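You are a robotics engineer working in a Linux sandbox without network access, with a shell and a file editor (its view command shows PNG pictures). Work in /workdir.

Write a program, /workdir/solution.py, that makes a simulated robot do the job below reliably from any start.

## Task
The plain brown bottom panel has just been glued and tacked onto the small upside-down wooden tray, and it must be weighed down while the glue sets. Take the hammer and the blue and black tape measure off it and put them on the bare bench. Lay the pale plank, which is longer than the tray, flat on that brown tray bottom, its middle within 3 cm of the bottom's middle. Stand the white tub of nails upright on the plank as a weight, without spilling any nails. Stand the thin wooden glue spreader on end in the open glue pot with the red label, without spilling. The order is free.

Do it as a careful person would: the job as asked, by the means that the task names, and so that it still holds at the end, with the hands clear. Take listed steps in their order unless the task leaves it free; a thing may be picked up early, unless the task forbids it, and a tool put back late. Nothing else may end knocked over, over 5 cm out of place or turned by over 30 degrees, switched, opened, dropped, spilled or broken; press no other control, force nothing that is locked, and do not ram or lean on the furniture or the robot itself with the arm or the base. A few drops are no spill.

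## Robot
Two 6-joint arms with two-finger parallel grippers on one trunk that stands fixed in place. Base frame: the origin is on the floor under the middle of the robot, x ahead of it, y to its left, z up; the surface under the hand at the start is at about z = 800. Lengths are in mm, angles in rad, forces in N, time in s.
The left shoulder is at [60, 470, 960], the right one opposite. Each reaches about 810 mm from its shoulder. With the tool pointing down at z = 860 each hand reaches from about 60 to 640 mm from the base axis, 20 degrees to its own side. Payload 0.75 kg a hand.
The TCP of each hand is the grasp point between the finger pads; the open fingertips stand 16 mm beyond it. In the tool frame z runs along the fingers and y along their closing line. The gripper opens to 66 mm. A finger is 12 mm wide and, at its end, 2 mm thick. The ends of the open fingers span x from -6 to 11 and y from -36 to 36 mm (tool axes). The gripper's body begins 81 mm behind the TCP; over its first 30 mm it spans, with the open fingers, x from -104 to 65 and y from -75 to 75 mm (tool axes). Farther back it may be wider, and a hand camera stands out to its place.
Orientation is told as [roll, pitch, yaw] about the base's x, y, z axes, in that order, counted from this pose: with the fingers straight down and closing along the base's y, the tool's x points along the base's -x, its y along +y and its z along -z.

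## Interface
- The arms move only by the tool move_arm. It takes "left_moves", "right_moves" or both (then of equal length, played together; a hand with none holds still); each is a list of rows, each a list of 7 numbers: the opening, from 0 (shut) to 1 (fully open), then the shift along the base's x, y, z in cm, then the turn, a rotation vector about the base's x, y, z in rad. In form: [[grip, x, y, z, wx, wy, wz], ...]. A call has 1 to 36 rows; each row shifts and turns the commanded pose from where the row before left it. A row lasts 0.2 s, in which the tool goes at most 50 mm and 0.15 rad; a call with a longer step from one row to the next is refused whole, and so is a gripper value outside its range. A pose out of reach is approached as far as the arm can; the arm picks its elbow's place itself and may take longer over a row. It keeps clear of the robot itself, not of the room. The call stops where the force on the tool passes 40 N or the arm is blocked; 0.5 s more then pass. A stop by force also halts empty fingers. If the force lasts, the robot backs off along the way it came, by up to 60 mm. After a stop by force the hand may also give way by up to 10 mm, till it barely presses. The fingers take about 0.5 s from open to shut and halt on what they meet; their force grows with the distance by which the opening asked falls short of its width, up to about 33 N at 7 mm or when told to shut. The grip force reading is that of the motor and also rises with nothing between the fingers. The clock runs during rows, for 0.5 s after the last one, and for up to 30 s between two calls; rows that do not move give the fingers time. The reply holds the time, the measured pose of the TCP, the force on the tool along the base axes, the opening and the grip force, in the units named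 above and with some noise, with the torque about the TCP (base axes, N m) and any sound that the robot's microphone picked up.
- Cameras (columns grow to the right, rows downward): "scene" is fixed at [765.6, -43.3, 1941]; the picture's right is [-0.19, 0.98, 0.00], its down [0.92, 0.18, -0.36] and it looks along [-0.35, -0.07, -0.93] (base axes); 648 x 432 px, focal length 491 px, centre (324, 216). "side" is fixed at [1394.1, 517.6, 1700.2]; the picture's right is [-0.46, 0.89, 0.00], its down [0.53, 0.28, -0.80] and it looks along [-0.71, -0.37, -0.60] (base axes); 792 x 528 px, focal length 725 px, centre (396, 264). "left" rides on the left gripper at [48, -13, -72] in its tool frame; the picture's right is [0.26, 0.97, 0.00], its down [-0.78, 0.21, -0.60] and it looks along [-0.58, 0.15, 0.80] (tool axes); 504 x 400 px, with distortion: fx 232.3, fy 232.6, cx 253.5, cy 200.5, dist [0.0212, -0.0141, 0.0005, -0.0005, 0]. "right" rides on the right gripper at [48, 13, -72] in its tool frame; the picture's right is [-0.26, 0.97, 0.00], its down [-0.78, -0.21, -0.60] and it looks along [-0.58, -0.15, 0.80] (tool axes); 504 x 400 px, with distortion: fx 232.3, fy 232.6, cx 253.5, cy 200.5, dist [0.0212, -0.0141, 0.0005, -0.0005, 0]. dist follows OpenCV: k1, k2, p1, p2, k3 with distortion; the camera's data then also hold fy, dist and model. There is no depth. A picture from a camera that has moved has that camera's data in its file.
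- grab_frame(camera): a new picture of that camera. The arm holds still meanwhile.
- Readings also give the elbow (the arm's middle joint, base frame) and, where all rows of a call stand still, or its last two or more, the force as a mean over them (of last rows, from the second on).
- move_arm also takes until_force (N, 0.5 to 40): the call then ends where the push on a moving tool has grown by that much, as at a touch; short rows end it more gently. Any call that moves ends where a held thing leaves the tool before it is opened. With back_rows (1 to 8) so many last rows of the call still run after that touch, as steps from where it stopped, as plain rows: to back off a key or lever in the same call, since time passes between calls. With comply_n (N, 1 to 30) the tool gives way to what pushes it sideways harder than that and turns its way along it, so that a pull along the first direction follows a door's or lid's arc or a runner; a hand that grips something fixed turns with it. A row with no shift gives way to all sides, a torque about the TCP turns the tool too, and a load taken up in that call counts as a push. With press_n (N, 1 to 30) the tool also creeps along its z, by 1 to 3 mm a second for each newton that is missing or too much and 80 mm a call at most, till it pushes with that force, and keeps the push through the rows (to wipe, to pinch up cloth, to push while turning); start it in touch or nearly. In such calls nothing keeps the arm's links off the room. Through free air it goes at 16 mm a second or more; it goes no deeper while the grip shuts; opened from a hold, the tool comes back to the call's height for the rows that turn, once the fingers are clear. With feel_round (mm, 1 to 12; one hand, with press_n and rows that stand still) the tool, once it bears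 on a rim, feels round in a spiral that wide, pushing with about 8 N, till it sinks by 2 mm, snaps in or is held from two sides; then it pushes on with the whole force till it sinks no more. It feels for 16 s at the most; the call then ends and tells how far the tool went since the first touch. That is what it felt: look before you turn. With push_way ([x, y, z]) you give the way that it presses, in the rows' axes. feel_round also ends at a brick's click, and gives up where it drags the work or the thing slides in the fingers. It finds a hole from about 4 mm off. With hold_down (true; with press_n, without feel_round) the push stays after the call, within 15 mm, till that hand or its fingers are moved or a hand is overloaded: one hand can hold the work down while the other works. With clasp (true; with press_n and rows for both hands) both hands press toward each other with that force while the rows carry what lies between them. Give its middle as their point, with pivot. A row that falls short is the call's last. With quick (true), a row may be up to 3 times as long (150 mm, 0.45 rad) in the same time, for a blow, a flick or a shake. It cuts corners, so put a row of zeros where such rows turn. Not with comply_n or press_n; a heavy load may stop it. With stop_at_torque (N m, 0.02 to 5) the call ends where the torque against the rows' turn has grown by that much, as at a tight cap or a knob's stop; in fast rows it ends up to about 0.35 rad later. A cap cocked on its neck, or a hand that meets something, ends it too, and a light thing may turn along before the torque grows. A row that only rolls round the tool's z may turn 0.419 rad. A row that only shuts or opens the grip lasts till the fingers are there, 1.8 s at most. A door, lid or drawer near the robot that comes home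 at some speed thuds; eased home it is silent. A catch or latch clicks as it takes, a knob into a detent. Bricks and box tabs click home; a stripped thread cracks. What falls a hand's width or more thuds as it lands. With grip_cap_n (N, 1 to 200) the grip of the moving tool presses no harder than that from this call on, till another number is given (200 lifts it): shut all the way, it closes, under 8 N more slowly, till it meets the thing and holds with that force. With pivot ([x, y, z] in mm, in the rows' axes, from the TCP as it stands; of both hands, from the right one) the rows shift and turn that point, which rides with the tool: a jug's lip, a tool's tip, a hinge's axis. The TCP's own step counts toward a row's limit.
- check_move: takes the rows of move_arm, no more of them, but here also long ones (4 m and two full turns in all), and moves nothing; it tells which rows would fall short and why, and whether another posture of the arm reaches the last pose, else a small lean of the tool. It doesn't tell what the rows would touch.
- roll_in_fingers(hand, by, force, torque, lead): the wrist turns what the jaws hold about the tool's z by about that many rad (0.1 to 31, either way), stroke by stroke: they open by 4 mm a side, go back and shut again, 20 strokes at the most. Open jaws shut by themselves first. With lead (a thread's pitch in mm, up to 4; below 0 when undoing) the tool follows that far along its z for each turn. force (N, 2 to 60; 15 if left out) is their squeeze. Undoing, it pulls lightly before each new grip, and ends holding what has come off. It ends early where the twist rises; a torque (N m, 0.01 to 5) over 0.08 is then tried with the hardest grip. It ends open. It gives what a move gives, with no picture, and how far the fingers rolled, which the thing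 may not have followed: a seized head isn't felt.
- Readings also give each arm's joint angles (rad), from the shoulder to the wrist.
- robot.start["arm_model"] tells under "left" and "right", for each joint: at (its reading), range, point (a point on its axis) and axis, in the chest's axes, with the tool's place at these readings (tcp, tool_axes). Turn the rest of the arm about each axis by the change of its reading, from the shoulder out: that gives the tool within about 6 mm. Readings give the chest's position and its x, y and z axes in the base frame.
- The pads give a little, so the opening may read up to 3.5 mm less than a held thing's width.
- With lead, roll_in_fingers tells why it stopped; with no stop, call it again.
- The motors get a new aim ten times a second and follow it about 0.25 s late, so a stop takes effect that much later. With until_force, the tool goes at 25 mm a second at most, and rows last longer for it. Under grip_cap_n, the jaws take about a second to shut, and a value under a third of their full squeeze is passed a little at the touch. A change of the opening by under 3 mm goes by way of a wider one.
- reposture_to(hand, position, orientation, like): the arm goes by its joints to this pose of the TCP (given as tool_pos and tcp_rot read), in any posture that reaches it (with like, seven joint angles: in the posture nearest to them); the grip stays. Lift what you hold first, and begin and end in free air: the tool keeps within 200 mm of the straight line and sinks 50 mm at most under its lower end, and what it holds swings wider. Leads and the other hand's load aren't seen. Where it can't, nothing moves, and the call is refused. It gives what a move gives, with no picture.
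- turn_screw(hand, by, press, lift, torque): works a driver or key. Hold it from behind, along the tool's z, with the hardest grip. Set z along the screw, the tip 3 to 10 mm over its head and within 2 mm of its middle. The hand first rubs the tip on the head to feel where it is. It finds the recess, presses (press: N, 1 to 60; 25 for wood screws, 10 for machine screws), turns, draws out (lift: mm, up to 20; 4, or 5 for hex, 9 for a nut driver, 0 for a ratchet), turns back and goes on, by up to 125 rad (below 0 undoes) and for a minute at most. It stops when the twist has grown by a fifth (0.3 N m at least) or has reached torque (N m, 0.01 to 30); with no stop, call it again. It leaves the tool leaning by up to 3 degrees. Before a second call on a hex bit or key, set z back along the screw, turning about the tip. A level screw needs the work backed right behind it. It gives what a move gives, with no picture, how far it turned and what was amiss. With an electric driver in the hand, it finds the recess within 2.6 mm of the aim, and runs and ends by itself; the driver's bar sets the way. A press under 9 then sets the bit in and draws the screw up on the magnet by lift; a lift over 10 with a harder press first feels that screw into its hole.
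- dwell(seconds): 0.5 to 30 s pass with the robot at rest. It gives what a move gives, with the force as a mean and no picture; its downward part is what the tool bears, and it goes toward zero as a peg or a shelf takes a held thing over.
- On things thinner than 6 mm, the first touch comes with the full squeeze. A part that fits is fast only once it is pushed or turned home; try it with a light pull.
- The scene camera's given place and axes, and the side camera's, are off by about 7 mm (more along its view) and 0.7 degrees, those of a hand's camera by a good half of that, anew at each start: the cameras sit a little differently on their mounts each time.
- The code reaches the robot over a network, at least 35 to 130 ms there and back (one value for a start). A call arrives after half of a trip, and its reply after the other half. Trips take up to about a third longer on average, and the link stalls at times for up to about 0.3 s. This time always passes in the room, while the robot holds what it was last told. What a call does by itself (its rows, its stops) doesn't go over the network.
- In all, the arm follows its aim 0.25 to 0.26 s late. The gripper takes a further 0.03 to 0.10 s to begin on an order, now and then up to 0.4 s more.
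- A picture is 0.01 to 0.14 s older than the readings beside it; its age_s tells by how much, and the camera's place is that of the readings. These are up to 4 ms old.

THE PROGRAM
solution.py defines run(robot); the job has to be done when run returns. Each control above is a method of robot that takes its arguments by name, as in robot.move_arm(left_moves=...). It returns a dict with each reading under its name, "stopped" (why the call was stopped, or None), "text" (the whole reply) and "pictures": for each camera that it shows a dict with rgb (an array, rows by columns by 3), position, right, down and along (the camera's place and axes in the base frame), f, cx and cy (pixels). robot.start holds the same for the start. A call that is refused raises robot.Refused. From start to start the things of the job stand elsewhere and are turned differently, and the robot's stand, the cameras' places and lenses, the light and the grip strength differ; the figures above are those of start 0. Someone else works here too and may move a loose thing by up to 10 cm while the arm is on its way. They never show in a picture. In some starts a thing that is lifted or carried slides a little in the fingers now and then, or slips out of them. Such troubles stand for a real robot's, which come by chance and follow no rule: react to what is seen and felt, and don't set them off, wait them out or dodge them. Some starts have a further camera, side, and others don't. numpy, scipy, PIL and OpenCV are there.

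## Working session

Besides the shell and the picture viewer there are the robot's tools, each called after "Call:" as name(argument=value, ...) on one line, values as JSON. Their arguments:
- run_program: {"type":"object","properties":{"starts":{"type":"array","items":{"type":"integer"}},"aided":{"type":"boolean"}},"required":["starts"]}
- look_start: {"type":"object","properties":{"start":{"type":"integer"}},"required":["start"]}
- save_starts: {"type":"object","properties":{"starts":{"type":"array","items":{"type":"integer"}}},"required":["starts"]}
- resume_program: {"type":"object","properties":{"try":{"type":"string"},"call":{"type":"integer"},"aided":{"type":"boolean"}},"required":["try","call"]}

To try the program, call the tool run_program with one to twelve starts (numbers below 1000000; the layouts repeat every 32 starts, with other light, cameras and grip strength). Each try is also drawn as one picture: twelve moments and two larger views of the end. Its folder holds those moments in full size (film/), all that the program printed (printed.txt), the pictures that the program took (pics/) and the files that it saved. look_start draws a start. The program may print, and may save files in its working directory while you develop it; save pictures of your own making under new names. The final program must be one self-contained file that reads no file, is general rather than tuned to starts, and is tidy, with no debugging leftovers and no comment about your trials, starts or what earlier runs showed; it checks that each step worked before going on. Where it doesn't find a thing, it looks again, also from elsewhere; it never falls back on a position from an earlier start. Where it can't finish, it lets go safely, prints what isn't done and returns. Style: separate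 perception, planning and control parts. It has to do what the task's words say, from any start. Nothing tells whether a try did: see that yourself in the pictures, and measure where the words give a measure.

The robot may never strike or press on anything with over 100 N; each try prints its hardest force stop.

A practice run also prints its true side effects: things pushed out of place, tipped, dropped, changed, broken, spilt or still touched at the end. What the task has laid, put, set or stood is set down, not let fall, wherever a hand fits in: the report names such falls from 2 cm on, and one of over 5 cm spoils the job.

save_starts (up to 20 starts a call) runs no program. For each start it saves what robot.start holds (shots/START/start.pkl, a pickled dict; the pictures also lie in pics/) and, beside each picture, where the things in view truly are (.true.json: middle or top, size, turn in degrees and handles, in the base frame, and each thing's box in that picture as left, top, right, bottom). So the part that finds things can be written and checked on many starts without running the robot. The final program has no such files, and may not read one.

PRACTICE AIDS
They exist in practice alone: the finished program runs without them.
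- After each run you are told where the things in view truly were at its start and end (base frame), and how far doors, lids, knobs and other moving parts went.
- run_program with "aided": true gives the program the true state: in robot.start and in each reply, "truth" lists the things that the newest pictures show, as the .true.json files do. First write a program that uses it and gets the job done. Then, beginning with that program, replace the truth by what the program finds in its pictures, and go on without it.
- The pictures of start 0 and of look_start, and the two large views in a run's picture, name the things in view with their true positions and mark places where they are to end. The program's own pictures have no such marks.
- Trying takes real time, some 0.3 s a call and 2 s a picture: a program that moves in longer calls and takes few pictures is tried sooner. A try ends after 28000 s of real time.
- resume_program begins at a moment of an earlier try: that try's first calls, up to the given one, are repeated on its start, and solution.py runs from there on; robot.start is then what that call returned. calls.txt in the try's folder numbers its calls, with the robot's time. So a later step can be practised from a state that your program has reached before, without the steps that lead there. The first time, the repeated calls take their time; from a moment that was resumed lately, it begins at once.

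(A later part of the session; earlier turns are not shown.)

```bash
cd /workdir && cat src/c_view.py src/d_hand_view.py
```

```text
from b_shapes import *


# ======================================================================================
# Perception
# ======================================================================================

def sample(image, pixels):
    """Interpolated values of an image at an array of pixels."""
    flat = np.asarray(pixels, np.float32).reshape(-1, 2)
    grid = np.zeros((len(flat) // 1024 + 1, 1024, 2), np.float32)
    grid.reshape(-1, 2)[:len(flat)] = flat
    values = cv2.remap(image, grid, None, cv2.INTER_LINEAR, borderMode=cv2.BORDER_REPLICATE)
    return values.reshape(-1, *image.shape[2:])[:len(flat)].reshape(*pixels.shape[:-1], *image.shape[2:])


def smooth(image, sigma, weights=None):
    if weights is None:
        return cv2.GaussianBlur(image, (0, 0), sigma)
    weights = weights.astype(np.float32).reshape(*weights.shape, *[1] * (image.ndim - 2))
    return smooth(image * weights, sigma) / (smooth(weights, sigma).reshape(weights.shape) + 1e-4)


def level_grid(low, high, step, height=BENCH):
    x, y = np.meshgrid(np.arange(low[0], high[0], step), np.arange(low[1], high[1], step), indexing='ij')
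    return np.stack([x, y, np.full(x.shape, height)], -1).astype(float)


class View:
    """A picture with its camera, and what the picture's colours look like beside the bench's."""

    def __init__(self, picture):
        self.rgb = np.array(picture['rgb'])[..., :3]
        self.size = np.array(self.rgb.shape[1::-1])
        axes = np.array([picture['right'], picture['down'], picture['along']], float).T
        self.pose = frame(Rotation.from_matrix(axes).as_matrix(), picture['position'])
        self.focal = np.array([picture['f'], picture.get('fy', picture['f'])], float)
        self.centre = np.array([picture['cx'], picture['cy']], float) - 0.5
        self.distortion = np.array(picture.get('dist', np.zeros(5)), float)
        self.range = np.inf
        self._blockers = []
        red, green, blue = np.moveaxis(np.log(self.rgb.astype(np.float32) + 10), -1, 0)
        self.tones = np.stack([(red + green + blue) / 3, red - green, (red + green) / 2 - blue], -1)
        self._looks, self._gradients = None, {}

    @property
    def eye(self):
        return self.pose[:3, 3]

    def project(self, points, pose=None):
        """The pixels of points; those beside or behind the camera fall far outside."""
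        pose = self.pose if pose is None else pose
        local = (points - pose[:3, 3]) @ pose[:3, :3]
        depth = np.maximum(local[..., 2], 1e-3)
        x, y = np.clip(local[..., 0] / depth, -30, 30), np.clip(local[..., 1] / depth, -30, 30)
        if self.distortion.any():
            k1, k2, p1, p2, k3 = self.distortion
            square = np.minimum(x * x + y * y, 2.5)
            gain = 1 + square * (k1 + square * (k2 + square * k3))
            x, y = (x * gain + 2 * p1 * x * y + p2 * (square + 2 * x * x),
                    y * gain + 2 * p2 * x * y + p1 * (square + 2 * y * y))
        return np.stack([x, y], -1) * self.focal + self.centre

    def trust(self, place):
        """How much the view counts at a place: not at all beyond the range for which its pose is good."""
        return ramp(length(place - self.eye) / self.range, 1.0, 0.7)

    def frames(self, pixels, margin=2):
        return ((pixels >= margin) & (pixels <= self.size - 1 - margin)).all(-1)

    def block(self, bodies, margin):
        """Note parts of the robot that stand in the picture; they keep their place before the camera."""
        self._blockers += [(body.at(inverse(self.pose)), margin) for body in bodies]

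    def sees(self, points, bodies=()):
        """Whether points are in the picture and hidden neither by the robot nor by these bodies."""
        seen = self.frames(self.project(points))
        local = apply(inverse(self.pose), points)
        for body, margin in self._blockers:
            seen[seen] = ~body.hides(local[seen], np.zeros(3), margin)
        for body in bodies:
            seen[seen] = ~body.hides(points[seen], self.eye, 1.5)
        return seen

    def uncovered(self, bodies, margin):
        """The mask of the pixels that show neither the robot nor these bodies."""
        mask = np.ones(self.size[::-1], np.uint8)
        for body, extra in self._blockers + [(body.at(inverse(self.pose)), 0) for body in bodies]:
            corners = (body.corners[:, None] + (margin + extra) * np.r_[np.eye(3), -np.eye(3)]).reshape(-1, 3)
            pixels = self.project(corners[corners[:, 2] > 3], np.eye(4))
            if len(pixels) > 2:
                cv2.fillConvexPoly(mask, cv2.convexHull(pixels.astype(np.int32)), 0)
        return mask.astype(np.float32)

    def bench_pixels(self):
        """Pixels that most likely show the bench."""
        pixels = self.project(level_grid((320, -900), (1100, 900), 6).reshape(-1, 3))
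        pixels = pixels[self.frames(pixels)]
        pixels = pixels[sample(self.tones, pixels)[:, 0] > np.log(85)]
        return pixels if len(pixels) > 200 else level_grid((0, 0), self.size, 8)[..., :2].reshape(-1, 2)

    @property
    def looks(self):
        """For each look that the shapes name, an image of how much each pixel has it."""
        if self._looks is None:
            bench = self.bench_pixels()
            tones = smooth(self.tones, 0.6) - np.median(sample(self.tones, bench), 0).astype(np.float32)
            plain = (np.abs(smooth(tones, 1.5)) < (0.3, 0.04, 0.11)).all(-1)
            small = cv2.resize(np.dstack([tones * plain[..., None], plain]).astype(np.float32), None,
                               fx=0.125, fy=0.125, interpolation=cv2.INTER_AREA)
            small = cv2.resize(smooth(small, 5), tuple(self.size))
            light, red, yellow = np.moveaxis(tones - small[..., :3] / (small[..., 3:] + 0.02), -1, 0)
            grain = smooth(np.abs(self.tones[..., 0] - smooth(self.tones[..., 0], 1.2)), 1.2)
            grain /= np.median(sample(grain, bench))
            oddness = np.abs(smooth(np.dstack([light / 0.3, red / 0.045, yellow / 0.13]), 1.2)).max(-1)
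            self._looks = {
                'brown': ramp(red, 0.015, 0.045) * ramp(yellow, -0.08, -0.02),
                'pale': ramp(light, 0.06, 0.18) * ramp(grain, 2.5, 1.2),
                'red': ramp(smooth(red, 1.5), 0.04, 0.14),
                'grey': ramp(yellow, -0.04, -0.13) * ramp(light, -1.1, -0.8),
                'steel': ramp(yellow, -0.14, -0.26) * ramp(light, -0.15, -0.3) * ramp(red, -0.16, -0.1),
                'black': np.maximum(ramp(light, -0.35, -0.6), ramp(yellow, -0.35, -0.5)),
                'blue': ramp(yellow, -0.42, -0.6),
                'rough': ramp(grain, 1.3, 2.4),
                'ridge': ramp(light, -0.2, 0.2),
                'whiter': ramp(yellow, 0.0, -0.14) * ramp(light, -0.1, 0.05),
                'odd': ramp(oddness, 0.6, 1.0),
                'flat': ramp(smooth(grain, 2.5), 0.55, 0.35),
                'line': ramp(smooth(light - cv2.morphologyEx(light, cv2.MORPH_OPEN, np.ones((5, 5))), 0.6), 0.03, 0.16)}
        return self._looks

    def gradients(self, sigma):
        """The gradients of the three tones, in units of what the bench's speckle gives."""
        if sigma not in self._gradients:
            tones = smooth(self.tones, sigma)
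            both = np.stack([cv2.Sobel(tones, cv2.CV_32F, 1, 0), cv2.Sobel(tones, cv2.CV_32F, 0, 1)])
            bench = self.bench_pixels()
            speckle = np.median(np.abs(np.r_[sample(both[0], bench), sample(both[1], bench)]), 0)
            self._gradients[sigma] = (both / (speckle * (1.0, 1.5, 1.2) + 1e-4)).astype(np.float32)
        return self._gradients[sigma]


class Outline:
    """The edges of a thing that one view should show, in short runs of points."""

    RUN = 5

    def __init__(self, view, thing, bodies):
        self.view = view
        loops = [(rim, []) for rim in thing.shape.rims]
        for body, placed in zip(thing.shape.bodies, thing.bodies):
            loops.append((body.corners[self._silhouette(placed)], [own for own in thing.bodies if own is not placed]))
        runs = [self._runs(loop, thing.pose, [*bodies, *own]) for loop, own in loops]
        points, normals, seen = (np.concatenate(part) for part in zip(*runs))
        self.points, self.normals = points[seen], normals[seen].astype(np.float32)
        self.weight = seen.mean() * view.trust(thing.middle) if seen.sum() > 1 else 0.0

    def _silhouette(self, body):
        """Which corners of a body outline it, in order."""
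        rays = body.corners - self.view.eye
        axes = np.linalg.svd((rays / length(rays)[:, None]).mean(0)[None])[2]
        flat = rays @ axes[1:].T / np.maximum(np.abs(rays @ axes[0]), 1)[:, None]
        return cv2.convexHull(flat.astype(np.float32), returnPoints=False)[:, 0]

    def _runs(self, loop, pose, bodies):
        loop = np.r_[loop, loop[:1]]
        along = np.r_[0, np.cumsum(length(np.diff(loop, axis=0)))]
        stations = np.arange(0, along[-1], 0.5)
        points = np.stack([np.interp(stations, along, loop[:, axis]) for axis in range(3)], -1)
        pixels = self.view.project(apply(pose, points))
        steps = np.roll(pixels, -1, 0) - pixels
        chosen = np.unique(np.cumsum(np.clip(length(steps) / 2.5, 0.03, 0.18)) // 1, return_index=True)[1]
        chosen = chosen[:len(chosen) // self.RUN * self.RUN].reshape(-1, self.RUN)
        normals = steps[chosen, ::-1] * (1, -1) / (length(steps[chosen])[..., None] + 1e-9)
        seen = self.view.sees(apply(pose, points[chosen.ravel()]), bodies).reshape(chosen.shape).all(1)
        return points[chosen], normals, seen

    def _strength(self, pixels, sigma):
        """The mean gradient across each run, for sets of pixels."""
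        gradients = self.view.gradients(sigma)
        return length(sum(sample(gradients[axis], pixels) * self.normals[..., axis, None] for axis in (0, 1)).mean(-2))

    def _scale(self, pose):
        """Pixels to the millimetre, for each run."""
        return self.view.focal[0] / np.maximum((apply(pose, self.points.mean(1)) - self.view.eye) @ self.view.pose[:3, 2], 20)

    def support(self, poses, sigma):
        """For each pose, how strong the picture's edges are there, from 0 to 1."""
        pixels = self.view.project(apply(poses, self.points.reshape(-1, 3))).reshape(len(poses), -1, self.RUN, 2)
        strength = self._strength(pixels, sigma * (2 if np.median(self._scale(poses[0])) > 1.5 else 1))
        return (strength / (strength + 5)).mean(1)

    def clarity(self, pose):
        """The share of the runs on which an edge stands out from what lies to either side."""
        offsets = np.multiply.outer(np.arange(-12, 13), np.maximum(0.75 * self._scale(pose), 0.5))
        pixels = self.view.project(apply(pose, self.points)) + offsets[..., None, None] * self.normals
        strength = self._strength(pixels, 1.0)
        peak = strength[10:15].max(0)
        return np.mean(ramp(peak, 2, 4) * ramp(peak / (np.median(strength, 0) + 0.7), 1, 2)
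                       * ramp(peak / (strength[6:19].max(0) + 1e-6), 0.5, 0.9))


def outlines(views, thing, bodies):
    return [outline for outline in (Outline(view, thing, bodies) for view in views) if outline.weight]


def edge_evidence(views, thing, bodies):
    """How clearly the views show a thing's edges, from 0 to 1, and how many whole outlines that rests on."""
    seen = outlines(views, thing, bodies)
    weight = sum(outline.weight for outline in seen)
    return sum(outline.weight * outline.clarity(thing.pose) for outline in seen) / (weight + 1e-9), weight


def fit(views, thing, bodies, spread, pivot, stiffness=0.001):
    """Move a thing till its outline lies best on the edges in the views.

    spread gives the range of the search along and about the axes of the pivot.
    """
    random = np.random.default_rng(0)
    spread = np.array(spread, float)
    relative = inverse(pivot) @ thing.pose
    best, scatter = np.zeros(6), np.diag(spread ** 2)
    for stage, sigma in enumerate((2.0, 2.0, 1.0, 1.0, 1.0, 1.0)):
        if stage % 2 == 0:
            seen = outlines(views, thing, bodies)
            if not seen:
                break
        count = 25 * np.count_nonzero(spread) * (3 if stage == 0 else 1)
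        steps = np.r_[best[None], random.multivariate_normal(best, scatter, count)]
        poses = pivot @ frame(turn(steps[:, 3:]), steps[:, :3]) @ relative
        supports = np.average([each.support(poses, sigma) for each in seen], 0, [each.weight for each in seen])
        order = np.argsort(stiffness * ((steps / (spread + 1e-9)) ** 2).sum(1) - supports)[:10]
        best = steps[order[0]]
        scatter = (steps[order] - best).T @ (steps[order] - best) / 12 + np.diag((0.03 * spread) ** 2)
        thing = Thing(thing.shape, poses[order[0]])
    return thing


def fit_resting(views, thing, bodies, reach=3.0):
    """Fit a thing that lies on a level surface."""
    swing = 1.3 * reach / max(thing.shape.radius, 50) if thing.shape.period else 0
    return fit(views, thing, bodies, (reach, reach, 0, 0, 0, swing), thing.pose @ shift(thing.shape.middle))


def likeness(view, thing, bodies):
    """How well the colours at a thing's place agree with its marks; None if they are hidden."""
    total = 0.0
    marks = [(*mark, []) for mark in thing.shape.marks] + [(*mark, thing.bodies) for mark in thing.shape.labels]
    for look, points, weight, own in marks:
        points = apply(thing.pose, points)
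        seen = view.sees(points, bodies + own)
        if seen.mean() > 0.15:
            total += weight * sample(view.looks[look], view.project(points[seen])).mean()
        elif weight > 0.5:
            return None
    return total


def change(before, after, points):
    """The share of the points at which two views of a fixed camera differ."""
    tones = smooth(after.tones - before.tones, 0.7)
    tones = sample(tones, after.project(points)) - np.median(tones, (0, 1))
    return ramp(length(tones / (0.12, 0.04, 0.07)), 0.3, 0.9).mean()


def candidates(view, shape, foot, low, high, count):
    """The poses within a region of the bench at which a shape's marks match the picture best."""
    step = 2.5 if shape is SPREADER else 3.0
    half = int(max(length(points[:, :2]).max() for _, points, _ in shape.marks) / step) + 2
    grid = level_grid(np.array(low) - half * step, np.array(high) + half * step, step, foot)
    size = [cv2.getOptimalDFTSize(n) for n in grid.shape[:2]]
    uncovered = view.uncovered([], 0)
    spectra = []
    for look, points, _ in shape.marks:
        pixels = view.project(grid + points[:, 2].mean() * Z)
        spectra.append(fft.rfft2(sample(view.looks[look] * uncovered, pixels) * view.frames(pixels), size))
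    best, best_yaw = np.full(grid.shape[:2], -np.inf), np.zeros(grid.shape[:2])
    for yaw in np.arange(0, shape.period or 1e-3, min(7.5 / shape.radius, 0.15)):
        total = 0
        for spectrum, (_, points, weight) in zip(spectra, shape.marks):
            kernel = np.zeros(size, np.float32)
            cells = np.round(points @ about(Z, yaw).T / -step).astype(int)
            np.add.at(kernel, (cells[:, 0], cells[:, 1]), weight / len(points))
            total = total + spectrum * fft.rfft2(kernel)
        score = fft.irfft2(total, size)[:grid.shape[0], :grid.shape[1]]
        best_yaw[score > best] = yaw
        best = np.maximum(best, score)
    best, best_yaw, grid = (array[half:-half, half:-half] for array in (best, best_yaw, grid))
    poses = []
    while len(poses) < count and best.max() > 0.15:
        cell = np.unravel_index(best.argmax(), best.shape)
        poses.append(frame(about(Z, best_yaw[cell]), grid[cell]))
        best[length(grid - grid[cell]) < 25] = -np.inf
    return poses
from c_view import *


class BenchMap:
    """The bench's speckle as the scene camera shows it, laid out flat."""

    STEP = 1.5
    GRID = level_grid((100, -1000), (1200, 1000), STEP)

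    def __init__(self, view, bodies):
        self.speckle, self.valid = self.flatten(view, self.GRID, bodies)

    @staticmethod
    def flatten(view, grid, bodies):
        lit = cv2.erode((smooth(view.rgb.max(2), 1.5) > 75).astype(np.uint8), np.ones((7, 7)))
        pixels = view.project(grid)
        valid = view.frames(pixels) & (sample(lit * view.uncovered(bodies, 6), pixels) > 0.99)
        light = sample(view.tones[..., 0], pixels)
        return np.tanh((smooth(light, 1.0, valid) - smooth(light, 4.5, valid)) / 0.1) * valid, valid

    def matches(self, view, bodies, half, reach):
        """Bench points as the view takes them to lie, and where the map has them."""
        corner = np.clip(((view.eye[:2] - 450 - self.GRID[0, 0, :2]) / self.STEP).astype(int), 0, None)
        window = np.s_[corner[0]:corner[0] + 600, corner[1]:corner[1] + 600]
        grid, known = self.GRID[window], self.speckle[window]
        speckle, valid = self.flatten(view, grid, bodies)
        sharp = length(grid - view.eye) ** 2 < 3.6 * view.focal[0] * (view.eye[2] - BENCH)
        usable = cv2.blur((valid & sharp & self.valid[window]).astype(np.float32), (2 * half + 1,) * 2) > 0.85
        seen, mapped, far = [], [], half + reach
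        for i, j in product(range(far, len(grid) - far, half), range(far, grid.shape[1] - far, half)):
            if not usable[i, j]:
                continue
            score = cv2.matchTemplate(known[i - far:i + far + 1, j - far:j + far + 1],
                                      speckle[i - half:i + half + 1, j - half:j + half + 1], cv2.TM_CCOEFF_NORMED)
            a, b = np.unravel_index(score.argmax(), score.shape)
            if score[a, b] > 0.35 and 0 < a < 2 * reach and 0 < b < 2 * reach:
                before, after = score[[a - 1, a], [b, b - 1]], score[[a + 1, a], [b, b + 1]]
                peak = np.array([a, b]) + (after - before) / (2 * (2 * score[a, b] - after - before) + 1e-9)
                seen.append(grid[i, j])
                mapped.append(grid[i, j, :2] + self.STEP * (peak - reach))
        return np.reshape(seen, (-1, 3)), np.reshape(mapped, (-1, 2))

    def locate(self, view, bodies, reach):
        """Set a hand camera's pose by the speckle, sought within a reach.

        Returns the covariance of that pose, or None if the picture does not match the map.
        """
        assumed = view.pose
        for half, cells in ((13, int(reach / self.STEP)), (12, 5), (10, 3)):
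            seen, mapped = self.matches(view, bodies, half, cells)
            if len(seen) >= 8:
                agree = cv2.findHomography(seen[:, :2], mapped, cv2.RANSAC, 2.5)[1].ravel() > 0
            if len(seen) < 8 or agree.sum() < max(8, 0.15 * len(seen)):
                view.pose = assumed
                return None
            rays, mapped = (seen[agree] - view.eye) @ view.pose[:3, :3], mapped[agree]

            def misses(step):
                pose = moved(assumed, step)
                ways = rays @ pose[:3, :3].T
                hits = pose[:2, 3] + ways[:, :2] * ((BENCH - pose[2, 3]) / ways[:, 2:])
                return np.r_[(hits - mapped).ravel(), step / STEP_SCALE / 25]

            result = least_squares(misses, difference(assumed, view.pose), loss='cauchy', f_scale=0.8,
                                   x_scale=STEP_SCALE)
            view.pose = moved(assumed, result.x)
        if (np.abs(result.fun[:-6]) < 0.8).sum() < max(30, len(seen)):
            view.pose = assumed
            return None
        return np.linalg.inv(result.jac.T @ result.jac)


def finger_edges(opening):
    """Points on the fingers' edges as the hand's camera sees them: each with the edge's way and a point inside."""
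    edges = [((8.3, 2.1, 15.8), (18.75, 24.8, -36), 0.04, 0.6, 14), ((-1.5, 0, 15.8), (-19.9, 5.05, -36), 0.04, 0.85, 16),
             ((8.3, 0, 15.8), (-1.5, 0, 15.8), 0.25, 0.75, 5)]
    rows = []
    for side, (start, end, first, last, count) in product((1, -1), edges):
        start, end, inside = ((np.array(point) + opening / 2 * Y) * (1, side, 1) for point in (start, end, (2, 3, 0)))
        rows += [(start + share * (end - start), end - start, inside) for share in np.linspace(first, last, count)]
    return np.moveaxis(np.array(rows), 1, 0)


def locate_mount(view, mount, opening):
    """The camera's true pose on the gripper, from the dark fingers in its picture; None if they are unclear."""
    points, ways, inside = finger_edges(opening)
    brightness = view.rgb.max(2).astype(np.float32)
    spread, step = np.array([3, 3, 4, 0.005, 0.005, 0.005]), np.zeros(6)
    for reach in (30, 15, 6, 4):
        pixels, ahead, within = (view.project(p, moved(mount, step)) for p in (points, points + ways / 100, inside))
        normals = (ahead - pixels)[:, ::-1] * (1, -1)
        normals *= (np.sign(((pixels - within) * normals).sum(1)) / length(normals))[:, None]
        offsets = np.arange(-reach, reach + 0.01, 0.25)
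        profiles = sample(brightness, pixels[:, None] + offsets[:, None] * normals[:, None])
        dark = np.pad(profiles, ((0, 0), (6, 0)), 'edge')[:, :-14] < 95
        rises = (profiles[:, 8:] - profiles[:, :-8]) * dark * np.exp(-0.5 * (offsets[4:-4] / reach) ** 2)
        found = (rises.max(1) > 25) & view.frames(pixels)
        edges = pixels + offsets[4:-4][rises.argmax(1), None] * normals

        def misses(step):
            return np.r_[((view.project(points, moved(mount, step)) - edges) * normals).sum(1)[found], step / spread]

        result = least_squares(misses, step, loss='soft_l1', f_scale=reach / 6, x_scale=spread)
        step = result.x
    return moved(mount, step) if (np.abs(result.fun[:-6]) < 1).sum() > 0.75 * len(points) else None


def has_swung(before, after, mount, spreader):
    """Whether the spreader has swung between the finger pads, by its grain in two views of the hand's camera.

    The camera's mount and the spreader's pose in the first view are given in the tool's frame.
    """
    face = level_grid((-100, -4.5), (100, 4.6), 0.33, SPREADER.height)[::4]
    line = apply(spreader, face.mean(1))
    face = face[(length(line - mount[:3, 3]) < 115) & (length(line - FINGERTIPS) > 12)
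                & before.frames(before.project(line, mount), 8)]

    def grain(view, swing):
        pose = shift(PADS) @ frame(about(Y, swing)) @ shift(-PADS) @ spreader
        light = gaussian_filter(sample(smooth(view.tones[..., 0], 0.7), view.project(apply(pose, face), mount)), (2, 0))
        streaks = np.tanh((light - gaussian_filter(light, (0, 5))) / 0.03).ravel()
        return streaks / (length(streaks) + 1e-9)

    scores = [grain(before, 0) @ grain(after, swing) for swing in np.radians([0, *range(-40, 41, 4)])]
    return scores[0] < max(scores) - 0.12 or scores[0] < 0.25
```

```bash
cd /workdir && cat src/e_world.py src/f_arm.py
```

```text
from d_hand_view import *


LEAST_SCORE = {'tray': 0.8, 'plank': 1.0, 'nail tub': 1.05, 'tape measure': 0.9, 'hammer': 0.82,
               'glue pot': 0.8, 'glue spreader': 0.85}


class Rating(NamedTuple):
    """What the views say of a thing in a certain place."""
    thing: Thing
    edges: float          # how clearly its outline shows
    weight: float         # how much of its outline is in view, summed over the views
    colours: float        # how well its colours agree; None if they are hidden

    @property
    def surplus(self):
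        least = LEAST_SCORE[self.thing.name]
        return self.edges + (least - 0.6 if self.colours is None else self.colours / 2) - least

    @property
    def good(self):
        return self.colours is not None and self.surplus > 0 and self.edges > 0.45 and self.weight > 0.3

    @property
    def doubtful(self):
        return self.surplus < 0.1

    @property
    def merit(self):
        return (self.surplus + 0.25) * self.weight


class World:
    """Where the things of the job are, and where the bench is bare.

    things    the last known place of each thing
    lost      the things that no longer show there
    fallen    the things that slipped from the hand and have not been set down since
    """

    REGION = np.array([(200, -750), (850, 750)])
    RESTS_ON = {'tape measure': ['tray'], 'hammer': ['tray'], 'plank': ['tray'], 'nail tub': ['plank', 'tray']}
    ROOM_GRID = level_grid((150, -950), (950, 950), 5)

    def __init__(self):
        self.things, self.lost, self.fallen = {}, set(), set()
        self.map = self._room = self._backdrop = None

    def knows(self, *names):
        return all(name in self.things and name not in self.lost for name in names)

    def bodies(self, *but):
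        return [body for name, thing in self.things.items() if name not in but for body in thing.bodies]

    def support(self, thing):
        """The thing that another rests on; None for the bench."""
        for base in filter(None, map(self.things.get, self.RESTS_ON.get(thing.name, []))):
            if abs(base.top - thing.place[2]) < 8 and base.covers([thing.middle], 12)[0]:
                return base
        return None

    def height_above_ground(self, thing):
        """How far a thing could sink before it meets the bench or another thing."""
        skin = thing.skin
        grounds = [np.where(other.covers(skin), other.top, BENCH) for other in self.things.values()
                   if other.name != thing.name]
        return (skin[:, 2] - np.max([np.full(len(skin), BENCH), *grounds], 0)).min()

    def offset(self, name, base):
        """Where a thing's foot is in the frame of the thing that should bear it; None if it rests elsewhere."""
        if not self.knows(name) or base not in self.things or self.support(self.things[name]) is not self.things[base]:
            return None
        return apply(inverse(self.things[base].pose), [self.things[name].place])[0, :2]

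    def lies_aside(self, name):
        return self.knows(name) and name not in self.fallen and self.things[name].place[2] < BENCH + 5

    def plank_laid(self):
        offset = self.offset('plank', 'tray')
        return offset is not None and length(offset) < 23 and 'plank' not in self.fallen

    def tub_stands(self):
        offset = self.offset('nail tub', 'plank')
        return offset is not None and (np.abs(offset) < (60, 16)).all() and 'nail tub' not in self.fallen

    def spreader_stands(self):
        return self.knows('glue spreader') and self.things['glue spreader'].shape is SPREADER_IN_POT

    def room(self, points):
        """How far points are from the nearest spot that is not bare bench."""
        return sample(self._room, (points[..., :2] - self.ROOM_GRID[0, 0, :2])[..., ::-1] / 5)

    def chart(self, scene):
        """Map the bench's speckle and its bare parts from a picture of the scene camera."""
        self.map = BenchMap(scene, self.bodies())
        if not self.spreader_stands():
            self._backdrop = scene
        pixels = scene.project(self.ROOM_GRID)
        foreign = np.maximum(scene.looks['odd'], scene.looks['flat'])
        bare = (smooth(sample(foreign, pixels), 0.8) < 0.5) & scene.frames(pixels)
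        bare &= sample(scene.uncovered(self.bodies(), 0), pixels) > 0.5
        self._room = 5 * cv2.distanceTransform(bare.astype(np.uint8), cv2.DIST_L2, 5)

    def put(self, thing):
        """Note that a thing has been set down. The spreader, once let go of in the pot, may lean any way."""
        upended = thing.shape is SPREADER and thing.top > BENCH + POT.height
        self.things[thing.name] = Thing(SPREADER_IN_POT, self.things['glue pot'].pose) if upended else thing
        self.fallen.discard(thing.name)

    def drop(self, name):
        """Note that a thing has fallen out of the hand: it lies somewhere below where it was."""
        held = self.things[name]
        level = frame(about(Z, heading(held.pose)), held.middle) @ shift(-held.shape.middle)
        self.things[name] = Thing(held.shape, raised(level, -self.height_above_ground(Thing(held.shape, level))))
        self.lost.add(name)
        self.fallen.add(name)

    def track(self, names, views, watched=()):
        """Follow known things to where the views show them, and note as lost those that should show and do not.

        Things that are watched are fitted anew and sought nearby even where they seem to be in place.
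        """
        for name in SHAPES:
            if name not in names or not self.knows(name) or self.things[name].shape is SPREADER_IN_POT:
                continue
            known = self._rate(self.things[name], views)
            if known.weight < 0.15 or (name not in watched and known.edges > 0.6):
                continue
            known = self._follow(known, views, 0.03 if name in watched else -0.1)
            self.things[name] = known.thing
            if known.edges < 0.42 and known.weight > 0.4:
                self.lost.add(name)

    def check_pot(self, scene):
        """Note the spreader as lost unless the pot's mouth, and little round it, has changed since it was empty."""
        if self.spreader_stands():
            mouth, around = (change(self._backdrop, scene, self.things['glue pot'].place + ring(*radii, POT.height))
                             for radii in ((0, 30), (42, 54)))
            if mouth - around < 0.15 or around > 0.45:
                self.lost.add('glue spreader')

    def find(self, names, views, reach):
        """Seek things within a reach of where they last were, or all over the bench if they are yet unseen."""
        for name in (name for name in SHAPES if name in names):
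            last = self.things.get(name)
            found = self._search(name, views, self._around(last, reach) if last else self.REGION)
            if found:
                self.things[name] = found.thing
                self.lost.discard(name)
            elif last:
                self.lost.add(name)

    def _around(self, thing, reach):
        return np.clip(thing.place[:2] + np.array([[-reach], [reach]]), *self.REGION)

    def _in_front(self, thing):
        """The bodies that may hide a part of a thing."""
        return [body for body in self.bodies(thing.name, *self.lost) if body.high[2] > thing.place[2] + 3]

    def _refit(self, thing, views):
        return fit_resting(views, thing, self._in_front(thing))

    def _rate(self, thing, views):
        bodies = self._in_front(thing)
        colours = [likeness(view, thing, bodies) for view in views if view.trust(thing.place)]
        colours = max((each for each in colours if each is not None), default=None)
        return Rating(thing, *edge_evidence(views, thing, bodies), colours)

    def _follow(self, known, views, leniency):
        """The rating of a resting thing after a new fit; or at another place nearby, if that is clearly better."""
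        refitted = self._rate(self._refit(known.thing, views), views)
        if refitted.edges > max(known.edges - leniency, 0.55):
            known = refitted
        other = self._search(known.thing.name, views, self._around(known.thing, 130), known.thing)
        better = other and other.merit > known.merit + 0.06 * known.weight
        return other if better and (known.doubtful or other.thing.overlaps(known.thing)) else known

    def _guesses(self, name, views, region):
        supports = [self.things[other] for other in self.RESTS_ON.get(name, []) if other in self.things]
        for view, shape, support in product(views, SHAPES[name], [None] + supports):
            low, high = np.clip(region, view.eye[:2] - view.range, view.eye[:2] + view.range)
            if support:
                low = np.maximum(low, support.bodies[0].low[:2] - shape.radius / 2)
                high = np.minimum(high, support.bodies[0].high[:2] + shape.radius / 2)
            if (high - low > 6).all():
                poses = candidates(view, shape, support.top if support else BENCH, low, high, 4)
                yield from (Thing(shape, pose) for pose in poses)

    def _slid(self, thing, views):
        """A long thing, moved along itself to where its ends show best."""
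        if thing.shape.radius < 100:
            return thing
        bodies = self._in_front(thing)
        slid = [Thing(thing.shape, thing.pose @ shift(step * X)) for step in sorted(range(-105, 106, 7), key=abs)]
        evidence = np.array([edge_evidence(views, each, bodies) for each in slid])
        return slid[np.argmax((evidence[:, 0] - 0.45) * evidence[:, 1])]

    def _search(self, name, views, region, known=None):
        """The rating of the likeliest place of a thing within a region; None if none is good enough."""
        guesses = [*self._guesses(name, views, region), *([self._slid(known, views)] if known else [])]
        ratings = [self._rate(self._refit(guess, views), views) for guess in guesses if self._possible(guess, 12)]
        return max((each for each in ratings if each.good and self._possible(each.thing, 7)),
                   key=lambda each: each.merit, default=None)

    def _possible(self, thing, overlap):
        """Whether a thing is borne by what is under it and runs through none of the things found before it."""
        earlier = filter(self.knows, list(SHAPES)[:list(SHAPES).index(thing.name)])
        if any(body.distance(thing.skin).min() < -overlap for name in earlier for body in self.things[name].bodies):
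            return False
        return thing.place[2] < BENCH + 5 or self.support(thing) is not None
from e_world import *


# ======================================================================================
# Planning
# ======================================================================================

class Arm:
    """Kinematics of one arm in its elbow-up posture, and what has been learnt of its readings' error."""

    UPPER, FOREARM, HAND, ELBOW_OFFSET = 305.9, 300.0, 200.0, 0.196
    EASY_STRETCH, FULL_STRETCH = 545.0, 586.0

    def __init__(self, start, side):
        model = start['arm_model'][side]
        chest = frame(np.array(start['chest axes']).T, start['chest position'])
        self.side = side
        self.shoulder = apply(chest, model['point'])[1]
        self.limits = np.delete(model['range'], 2, 0)
        self.limits[4, 0] = 0.2
        count = len(self._causes(np.zeros(6)))
        self._amounts, self._doubt = np.zeros(count), np.eye(count)

    def joints(self, poses):
        """The joint angles for tool poses."""
        x, y, z = np.moveaxis(self._wrist(poses), -1, 0)
        cosine = (x * x + y * y + z * z - self.UPPER ** 2 - self.FOREARM ** 2) / (2 * self.UPPER * self.FOREARM)
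        bend = np.arccos(np.clip(cosine, -1, 1))
        upper = np.arctan2(np.hypot(x, y), z) - np.arctan2(np.sin(bend), self.UPPER / self.FOREARM + np.cos(bend))
        waist = np.arctan2(y, x)
        wrist = about(Y, -upper - bend) @ about(Z, -waist) @ poses[..., :3, :3]
        return np.stack([waist, upper - self.ELBOW_OFFSET, bend + self.ELBOW_OFFSET,
                         np.arctan2(wrist[..., 1, 2], wrist[..., 0, 2]), np.arccos(np.clip(wrist[..., 2, 2], -1, 1)),
                         np.arctan2(wrist[..., 2, 1], -wrist[..., 2, 0])], -1)

    def _wrist(self, poses):
        return poses[..., :3, 3] - self.HAND * poses[..., :3, 2] - self.shoulder

    def stretch(self, poses):
        return length(self._wrist(poses))

    def links(self, joints):
        """The tool's pose, and for every joint a point on its axis and that axis."""
        waist, shoulder, elbow, twist, bend, roll = np.moveaxis(joints, -1, 0)
        plane = about(Z, waist)
        forearm = plane @ about(Y, shoulder + elbow)
        hand = forearm @ about(Z, twist) @ about(Y, bend)
        elbow_place = self.shoulder + self.UPPER * (plane @ about(Y, shoulder + self.ELBOW_OFFSET))[..., 2]
        wrist_place = elbow_place + self.FOREARM * forearm[..., 2]
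        points = np.broadcast_arrays(self.shoulder, self.shoulder, elbow_place, *[wrist_place] * 3)
        axes = plane[..., 2], plane[..., 1], plane[..., 1], forearm[..., 2], hand[..., 1], hand[..., 2]
        tool = frame(hand @ about(Z, roll), wrist_place + self.HAND * hand[..., 2])
        return tool, np.stack(points, -2), np.stack(axes, -2)

    def tightness(self, poses):
        """How near the arm is to each of its limits in these poses: 0 well within it, 1 at the last safe point."""
        readings = moved(poses, -self._error(poses))
        joints, wrist = self.joints(readings), self._wrist(readings)
        slack = np.minimum(joints - self.limits[:, 0], self.limits[:, 1] - joints).min(-1)
        return np.maximum([(length(wrist) - self.EASY_STRETCH) / (self.FULL_STRETCH - self.EASY_STRETCH),
                           (0.4 - slack) / 0.28, (190 - length(wrist[..., :2])) / 80, (240 - length(wrist)) / 70], 0)

    def strain(self, poses):
        """A cost for holding the tool in each pose: 0 well within reach, infinite beyond it."""
        tightness = self.tightness(poses)
        return np.where(tightness.max(0) < 1, 2 * (tightness ** 2).sum(0), np.inf)

    def _causes(self, joints):
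        """The error of the tool's pose that a usual amount of each of its causes gives."""
        tool, points, axes = self.links(joints)
        place, middle = tool[..., None, :3, 3], np.array([450, 0, BENCH])
        tool_axes = np.swapaxes(tool[..., :3, :3], -1, -2)
        base_axes = np.broadcast_to(np.eye(3), tool_axes.shape)

        def shifted(ways):
            return np.concatenate([ways, 0 * ways], -1)

        def turned(axes, points):
            return np.concatenate([np.cross(axes, place - points), axes], -1)

        map_error = 12 * shifted(base_axes), 0.005 * turned(base_axes, middle), 0.007 * shifted(place - middle)
        joint_zeros = 0.025 * turned(axes, points)
        sag = (0.003 * turned(axes, points) * length((place - points)[..., :2])[..., None] / 400)[..., 1:3, :]
        mount_error = shifted(tool_axes), 0.003 * turned(tool_axes, place)
        return np.concatenate([*map_error, joint_zeros, sag, *mount_error], -2)

    def learn(self, reading, true, covariance):
        """Take in where the tool truly was at a reading, by a Kalman filter."""
        causes = self._causes(self.joints(reading))
        self._doubt += 0.002 * np.eye(len(causes))
        total = causes.T @ self._doubt @ causes + covariance + np.diag((0.5 * STEP_SCALE) ** 2)
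        gain = self._doubt @ causes @ np.linalg.inv(total)
        self._amounts += gain @ (difference(reading, true) - self._amounts @ causes)
        self._doubt -= gain @ total @ gain.T

    def doubt(self, reading):
        """How far, in mm, the bench may lie from where the hand's camera expects it."""
        causes = self._causes(self.joints(reading))
        return length(np.sqrt(np.diag(causes.T @ self._doubt @ causes)) / STEP_SCALE)

    def _error(self, readings):
        return self._amounts @ self._causes(self.joints(readings))

    def true(self, readings):
        return moved(readings, self._error(readings))

    def reading(self, poses):
        """What the tool's pose will read when it truly is at these poses."""
        return moved(poses, -self._error(moved(poses, -self._error(poses))))
```

```bash
cd /workdir && cat src/g_plan.py
```

```text
from f_arm import *


LIFT = 24.0
PARKED = (130, 770, 1120, 1.2)
LOOKOUTS = [[(330, 470, 1070, 0), (330, 400, 1100, -1.2)], [(400, 150, 1040, -2.0), (470, 450, 1040, 1.3)]]


def station(side, x, y, z, yaw):
    """A pose with the fingers down, given for the left hand and mirrored for the right."""
    sign = 1 if side == 'left' else -1
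    return frame(about(Z, sign * yaw) @ TOOL_DOWN, (x, sign * y, z))


class Options(NamedTuple):
    """Poses to choose from, each with a cost."""
    poses: np.ndarray
    costs: np.ndarray

    @classmethod
    def of(cls, pairs):
        poses, costs = zip(*pairs)
        return cls(np.array(poses), np.array(costs, float))

    def best(self, count):
        order = np.argsort(self.costs)[:count]
        order = order[np.isfinite(self.costs[order])]
        return Options(self.poses[order], self.costs[order])


class Handling(NamedTuple):
    """How a kind of thing is taken hold of."""
    grasps: Options       # tool poses in the thing's frame
    width: tuple          # what the opening reads with the thing held
    opening: float        # the opening before and after
    standoff: float       # how far the hand backs off to be clear of it
    speed: float          # mm a row with the thing held
    away: Callable = backed     # the way along which the hand backs off


def grasp(tips, azimuth, lean, tilt, opening):
    """A tool pose with the fingertips at a point, or as near as they get above the surface.

    The hand's camera faces the azimuth, the fingers lean that way and tilt across it.
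    """
    rotation = about(Z, azimuth) @ about(X, tilt) @ about(Y, -lean) @ TOOL_DOWN
    pose = frame(rotation, tips - rotation @ FINGERTIPS)
    return shift(max(0, 2.5 - apply(pose, finger_skin(opening))[:, 2].min()) * Z) @ pose


ALL_TURNS = frame(about(Z, np.radians(range(0, 360, 15))))
LEANS = np.radians([-28, -20, -10, 0, 10, 20, 28, 34, 40, 46, 52])


def cross_grasps(holds, opening, tilts, skews=(0,)):
    """Grasps across a thing. A hold is a point for the fingertips, the way the thing runs there, and a cost."""
    return Options.of(
        (grasp(tips, way + end + skew, lean, tilt, opening), cost + 2 * lean ** 2 + (8 + 6 * cost) * abs(tilt) + 3 * abs(skew))
        for (tips, way, cost), end, lean, tilt, skew in product(holds, (0, np.pi), LEANS, tilts, skews))


def hammer_grasps(side):
    """Grasps near the hammer's centre of mass: on the neck of the handle, or on the blunt end of the head."""
    holds = [((x, 0, 0), 0, (x - 26) / 10) for x in (26, 33, 42, 54)] + [((0, -28 * side, 0), np.pi / 2, 1.2)]
    return cross_grasps(holds, 48, (0, -0.1, 0.1), (0, -0.2, 0.2, -0.4, 0.4))


def plank_grasps():
    holds = [((x, 0, height), 0, abs(x) / 20 + height / 10 - 0.5) for x, height in product(range(-45, 46, 15), (5, 10))]
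    return cross_grasps(holds, 66, (0, -0.07, 0.07, -0.14, 0.14, -0.2, 0.2))


def rim_grasps(depth=27.0):
    """Grasps on the tub's sloping wall, with the part of the fingers that overlaps it centred on its curve."""
    def pose(angle, way, lean):
        tips = (TUB_WALL - TUB_SLOPE * depth, 0.6 * way * depth * np.tan(lean), TUB.height - depth)
        return grasp(about(Z, angle) @ tips, angle + way * np.pi / 2, lean, way * TUB_SLOPE, 26)

    return Options.of((pose(angle, way, lean), 3 * lean ** 2)
                      for angle, way, lean in product(np.radians(range(0, 360, 15)), (1, -1), LEANS))


def spreader_grasps():
    """Grasps on the clean part, at best leaning so that the hand stays above the pot when the spreader hangs upright."""
    holds = [(-42, 0), (-32, 0.6), (-58, 0.4), (-78, 1), (-5, 2), (30, 2.5)]
    leans = [(0, 30, 0), (0, 20, 0.3), (0, 10, 0.9), (0, 0, 1.6), (0, -12, 2.6),
             (np.pi, -25, 1.5), (np.pi, -12, 2), (np.pi, 0, 2.5), (np.pi, 12, 3)]
    return Options.of((grasp((x, 0, 0), azimuth + skew, np.radians(lean), tilt, 40), cost + more + 3 * abs(skew) + 8 * abs(tilt))
                      for (x, cost), (azimuth, lean, more), skew, tilt
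                      in product(holds, leans, (0, -0.25, 0.25), (0, -0.15, 0.15)))


HANDLING = {
    TAPE: Handling(cross_grasps([((x, 0, 27), 0, abs(x) / 20) for x in (-8, 0, 8)], 58, (0, -0.1, 0.1), (0, -0.2, 0.2)),
                   (26, 38), 58, 62, 22),
    HAMMERS[0]: Handling(hammer_grasps(1), (15, 33), 48, 50, 20),
    HAMMERS[1]: Handling(hammer_grasps(-1), (15, 33), 48, 50, 20),
    PLANK: Handling(plank_grasps(), (47, 59), 66, 45, 20),
    TUB: Handling(rim_grasps(), (1, 9), 26, 52, 14, drawn_up),
    SPREADER: Handling(spreader_grasps(), (9, 22), 40, 45, 22)}


class Goal(NamedTuple):
    """Where a thing may be set down."""
    places: Options
    on: tuple = ()                # the thing that it goes on or in
    hover: float = LIFT           # the height from which it is lowered there
    retreat: float = 0.0          # how much farther than usual the hand backs off from there


def bench_goal(world, thing, arms, reserved=(), shunned=()):
    """Bare bench near a thing, within reach of these arms and out of the way of what is still to be done."""
    shape = thing.shape
    turns = np.radians(range(0, 360, 15) if shape.period else [0])
    poses = frame(about(Z, heading(thing.pose) + turns), level_grid((280, -700), (760, 700), 15).reshape(-1, 1, 3))
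    poses = poses[world.room(apply(poses, [shape.middle])[..., 0, :]) > 20]
    costs = length(poses[:, :2, 3] - thing.place[:2]) / 150 + 0.4 * np.abs(wrapped(heading(poses) - heading(thing.pose)))
    for arm in arms:
        distance = length(poses[:, :2, 3] - arm.shoulder[:2])
        costs += 4 * ramp(distance, 520, 740) + ramp(distance, 330, 230)
    for place, radius in shunned:
        costs += 3 * ramp(length(apply(poses, [shape.middle])[:, 0, :2] - place), radius + 60, radius - 60)
    for other in (world.things[name] for name in ('nail tub', 'glue pot') if name in world.things and name != thing.name):
        way = np.linspace(thing.middle, apply(poses, [shape.middle])[:, 0], 12)
        costs += 3 * ramp(length((way - other.place)[..., :2]).min(0) - other.shape.radius, 60, 10)
    outline = shape.skin[np.unique(np.round(shape.skin / (20, 20, 40)), axis=0, return_index=True)[1]]
    room = world.room(apply(poses, outline[outline[:, 2] < 25])).min(-1)
    poses, costs = Options(poses, np.where(room > 12, costs + ramp(room, 40, 12), np.inf)).best(2500)
    for other in [other for other in world.things.values() if other.name != thing.name] + list(reserved):
        gaps = clearance(poses, outline, other.bodies)
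        costs += np.where(gaps > 12, 0.5 * ramp(gaps, 35, 12), np.inf)
        if other.name in ('plank', 'nail tub', 'glue spreader') and other.place[2] < BENCH + 10:
            costs += 3 * ramp(gaps, 15 + 0.7 * shape.height, 12)
    if not shape.period:
        poses, costs = Options(poses, costs).best(60)
        return Goal(Options((poses[:, None] @ ALL_TURNS).reshape(-1, 4, 4), np.repeat(costs, len(ALL_TURNS))))
    return Goal(Options(poses, costs).best(500))


def plank_room(world):
    """The plank as it is to lie on the tray, and the space below it."""
    return [Thing(PLANK, raised(world.things['tray'].pose, height)) for height in (11, TRAY.height)]


def aside_goal(world, thing, arm):
    """A place on the bare bench that leaves room for the plank on the tray, and for the hammer if that is to follow."""
    reserved = plank_room(world)
    shared = [(arm.shoulder[:2] * (1, -1), 700)]
    hammer = world.things.get('hammer', thing)
    if hammer.name != thing.name and world.support(hammer):
        reserved += [Thing(hammer.shape, pose) for pose in bench_goal(world, hammer, [arm], reserved, shared).places.poses[:1]]
    return bench_goal(world, thing, [arm], reserved, shared)


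def plank_goal(world, thing, arm):
    """On the tray's middle, along it where that is possible, and clear of what stands beside the tray."""
    poses, costs = Options.of(
        (world.things['tray'].pose @ frame(about(Z, end + skew), (x, y, TRAY.height)), 5 * abs(skew) + np.hypot(x, y) / 8)
        for end, skew, (x, y) in product((0, np.pi), np.radians([0, -7, 7, -14, 14]),
                                         [(0, 0), (12, 0), (-12, 0), (0, 10), (0, -10)]))
    gaps = clearance(poses, PLANK.skin, world.bodies('plank', 'tray'))
    return Goal(Options(poses, np.where(gaps > 12, costs + ramp(gaps, 25, 12), np.inf)).best(len(poses)), ('tray',))


def tub_in_the_way(world):
    return bool(world.support(world.things['nail tub'])) or not len(plank_goal(world, None, None).places.poses)


def tub_goal(world, thing, arm):
    plank = world.things['plank']
    middle = (inverse(plank.pose) @ world.things['tray'].pose)[0, 3]
    return Goal(Options.of((plank.pose @ shift((middle + x, 0, PLANK.height)) @ turned, abs(x) / 12)
                           for x, turned in product(range(-24, 25, 12), ALL_TURNS)), ('plank',))


def pot_goal(world, thing, arm):
    tip = world.things['glue pot'].place + POT_FLOOR * Z
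    return Goal(Options.of((frame(about(Z, angle) @ about(Y, np.pi / 2), tip) @ shift(-SPREADER_TIP), 0)
                           for angle in np.radians(range(0, 360, 10))), ('glue pot',), POT.height + 28, 60)


def clearance(poses, points, bodies):
    """For each tool pose, the least distance of points that ride with the tool from the bodies."""
    places = apply(poses, points)
    result = np.full(len(poses), 60.0)
    for body in bodies:
        near = ((places.min(1) < body.high + 40) & (places.max(1) > body.low - 40)).all(-1)
        if near.any():
            result[near] = np.minimum(result[near], body.distance(places[near]).min(-1))
    return result


class Leg(NamedTuple):
    """A move to a pose, either straight or along the arc that the joints make."""
    end: np.ndarray
    by_joints: bool = False

    def path(self, arm, start):
        way = difference(start, self.end)
        count = int(max(length(way[:3]) / 12, length(way[3:]) / 0.06)) + 2
        if not self.by_joints:
            return blend(start, self.end, count)
        first, last = arm.joints(start), arm.joints(self.end)
        return arm.links(np.linspace(first, last, max(count, int(np.abs(last - first).max() / 0.06))))[0]


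class Planner:
    """Chooses grasps, places and clear ways for one arm among the known things."""

    def __init__(self, arm, world):
        self.arm, self.world = arm, world

    def reachable(self, path):
        turns = np.abs(np.diff(self.arm.joints(path), axis=0))
        tightness = self.arm.tightness(path)
        return (tightness < np.maximum(tightness[:, :1], 1) + 0.03).all() and turns.max() < 0.4

    def route(self, start, end, opening, load=None):
        """The lowest clear way between two poses in free air, with a load given in the tool's frame."""
        bodies = FURNITURE + self.world.bodies(load.name if load else '')
        points = np.concatenate([PALM_SKIN, finger_skin(opening)] + ([load.skin] if load else []))
        margin = min(20, clearance(np.array([start, end]), points, bodies).min() - 3)
        low, high = sorted((start[2, 3], end[2, 3]))
        for level in np.r_[np.arange(low, high - 10, 50), high + np.array([0, 15, 30, 50, 75, 105, 140])]:
            first, last = (raised(pose, max(0, level - pose[2, 3])) for pose in (start, end))
            legs = [Leg(first), Leg(last, not load or load.shape is SPREADER), Leg(end)]
            if not legs[1].by_joints and length(difference(first, last)[3:]) > 2.5:
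                legs.insert(1, Leg(blend(first, last, 3)[1]))
            paths = [leg.path(self.arm, before.end) for before, leg in zip([Leg(start), *legs], legs)]
            if all(map(self.reachable, paths)) and clearance(np.concatenate(paths), points, bodies).min() > margin:
                return [leg for leg, path in zip(legs, paths) if not np.allclose(path[0], path[-1], atol=0.01)]
        return None

    def highest(self, pose, most):
        """A pose raised by as much, up to a limit, as the arm can."""
        poses = raised(pose, np.linspace(0, most, 11)[:, None])
        tightness = self.arm.tightness(poses).max(0)
        return poses[np.cumprod(tightness[1:] < max(0.9, tightness[0] + 0.12)).sum()]

    def escape(self, start, end):
        """A way up and over everything, for a hand that is too near something for a planned route."""
        return [Leg(self.highest(start, max(end[2, 3] - start[2, 3], 0))), Leg(end, True)]

    def crowding(self, poses, thing):
        """A cost for going in to these tool poses round a thing, and out again; infinite if the hand would touch."""
        handling = HANDLING[thing.shape]
        fingers = finger_skin(handling.opening)
        beside = [body for body in FURNITURE + self.world.bodies(thing.name) if body.high[2] > thing.place[2] + 3]
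        beneath = [body for body in FURNITURE + self.world.bodies(thing.name) if body not in beside]
        gaps = np.min([np.minimum(clearance(stage, fingers, beside),
                                  clearance(stage, PALM_SKIN, beside + beneath + thing.bodies) - 5)
                       for stage in (handling.away(poses, share * handling.standoff) for share in (0, 0.5, 1))], 0)
        return np.where(gaps > 1.5, ramp(gaps, 20, 8) + 4 * ramp(gaps, 8, 1.5), np.inf)

    def grasps(self, thing, goal):
        """The workable grasps of a thing that promise best for taking it to a goal, as tool poses in its frame."""
        handling = HANDLING[thing.shape]
        poses = thing.pose @ handling.grasps.poses
        costs = handling.grasps.costs + np.max([self.arm.strain(stage) for stage in (
            poses, handling.away(poses, handling.standoff), raised(poses, 30))], 0)
        grasps, costs = Options(handling.grasps.poses, costs).best(700)
        if not len(grasps):
            return Options(grasps, costs)
        some = np.s_[::len(goal.places.poses) // 50 + 1]
        hovers = raised(goal.places.poses[some] @ grasps[:, None], goal.hover)
        onward = np.minimum((goal.places.costs[some] + self.arm.strain(hovers)).min(1), 12)
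        kept = np.argsort(costs + onward)[:300]
        grasps, costs, onward = grasps[kept], costs[kept] + self.crowding(thing.pose @ grasps[kept], thing), onward[kept]
        for share in () if thing.shape is TUB else (0, 0.3, 0.6):
            gaps = clearance(backed(grasps, share * handling.standoff), finger_skin(handling.opening), thing.shape.bodies)
            costs[gaps < 2.5] = np.inf
        kept = np.argsort(costs + onward)[:min(60, np.isfinite(costs).sum())]
        return Options(grasps[kept], costs[kept])

    def deliveries(self, shape, starts, holds, goal):
        """Workable ways to take a thing to its goal, the best first.

        starts are the tool's poses once it is lifted, holds the tool's poses in the thing's frame.
        Yields (cost, index of the hold, place, route to above the place).
        """
        if not len(goal.places.poses):
            return
        handling = HANDLING[shape]
        ends = goal.places.poses @ holds[:, None]
        hovers = raised(ends, goal.hover)
        travel = length(self.arm.joints(hovers) - self.arm.joints(starts.poses)[:, None])
        costs = starts.costs[:, None] + goal.places.costs + 0.3 * travel + np.maximum(*map(self.arm.strain, (ends, hovers)))
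        checked = routed = 0
        for flat in np.argsort(costs, axis=None):
            i, j = np.unravel_index(flat, costs.shape)
            checked += 1
            if not np.isfinite(costs[i, j]) or checked > 600 or routed > 30:
                return
            placed = Thing(shape, goal.places.poses[j])
            cost = costs[i, j] + self.crowding(ends[i, j][None], placed)[0]
            if np.isfinite(cost + self.arm.strain(handling.away(ends[i, j], handling.standoff + goal.retreat))):
                routed += 1
                load = Thing(shape, inverse(holds[i]))
                route = self.route(starts.poses[i], hovers[i, j], handling.width[1], load)
                if route is not None:
                    yield cost, i, placed, route

    def transfer(self, thing, goal):
        """The cheapest of the first few plans that take a thing to its goal: (cost, grasp), or None."""
        grasps = self.grasps(thing, goal) if len(goal.places.poses) else goal.places
        if not len(grasps.poses):
            return None
        lifted = Options(raised(thing.pose @ grasps.poses, LIFT), grasps.costs)
        plans = [(cost, grasps.poses[i]) for cost, i, _, _ in
                 islice(self.deliveries(thing.shape, lifted, aligned(thing.shape, grasps.poses), goal), 4)]
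        return min(plans, key=lambda plan: plan[0], default=None)

    def delivery(self, tool, load, goal):
        """The best way on to its goal for a thing that is held: (the thing as placed, route), or None."""
        ways = self.deliveries(load.shape, Options(tool[None], np.zeros(1)), inverse(load.pose)[None], goal)
        best = min(islice(ways, 4), key=lambda way: way[0], default=None)
        return best and best[2:]


def aligned(shape, grasps):
    """Grasps as they turn out once the fingers have squared a flat-sided thing."""
    if shape is TUB:
        return grasps
    square = about(Z, -wrapped(np.arctan2(grasps[..., 1, 1], grasps[..., 0, 1]), np.pi / 2))
    tips = grasps[..., :3, :3] @ FINGERTIPS + grasps[..., :3, 3]
    return shift(tips) @ frame(square) @ shift(-tips) @ grasps


class Plan(NamedTuple):
    cost: float
    side: str
    grasp: np.ndarray
    goal: Callable                # gives the goal from the world as it then is


def best_plan(planners, thing, goal_for):
    """The cheapest plan of either arm. goal_for(world, thing, arm) gives the goal."""
    plans = []
    for planner in planners:
        found = planner.transfer(thing, goal_for(planner.world, thing, planner.arm))
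        if found:
            plans.append(Plan(found[0], planner.arm.side, found[1], goal_for))
    return min(plans, key=lambda plan: plan.cost, default=None)


def plan_step(planners, thing, goal_for):
    """Plan to take a thing to its goal; or, if that is hard, to a spot on the bench from which it is easy."""
    best = best_plan(planners, thing, goal_for)
    if goal_for is aside_goal or (best and best.cost < 4):
        return best
    world, tried = planners[0].world, []
    reserved = [] if thing.shape is PLANK else plank_room(world)
    for pose in bench_goal(world, thing, [planner.arm for planner in planners], reserved).places.poses:
        if len(tried) == 8 or any(length(pose[:2, 3] - other) < 50 for other in tried + [thing.place[:2]]):
            continue
        tried.append(pose[:2, 3])
        second = best_plan(planners, Thing(thing.shape, pose), goal_for)
        first = second and best_plan(planners, thing, partial(spot_goal, pose))
        if first and (not best or first.cost + second.cost + 1 < best.cost):
            best = first._replace(cost=first.cost + second.cost + 1)
    return best


def spot_goal(pose, world, thing, arm):
    return Goal(Options.of((pose @ turned, 0) for turned in ALL_TURNS[:1 if thing.shape.period else None]))
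```

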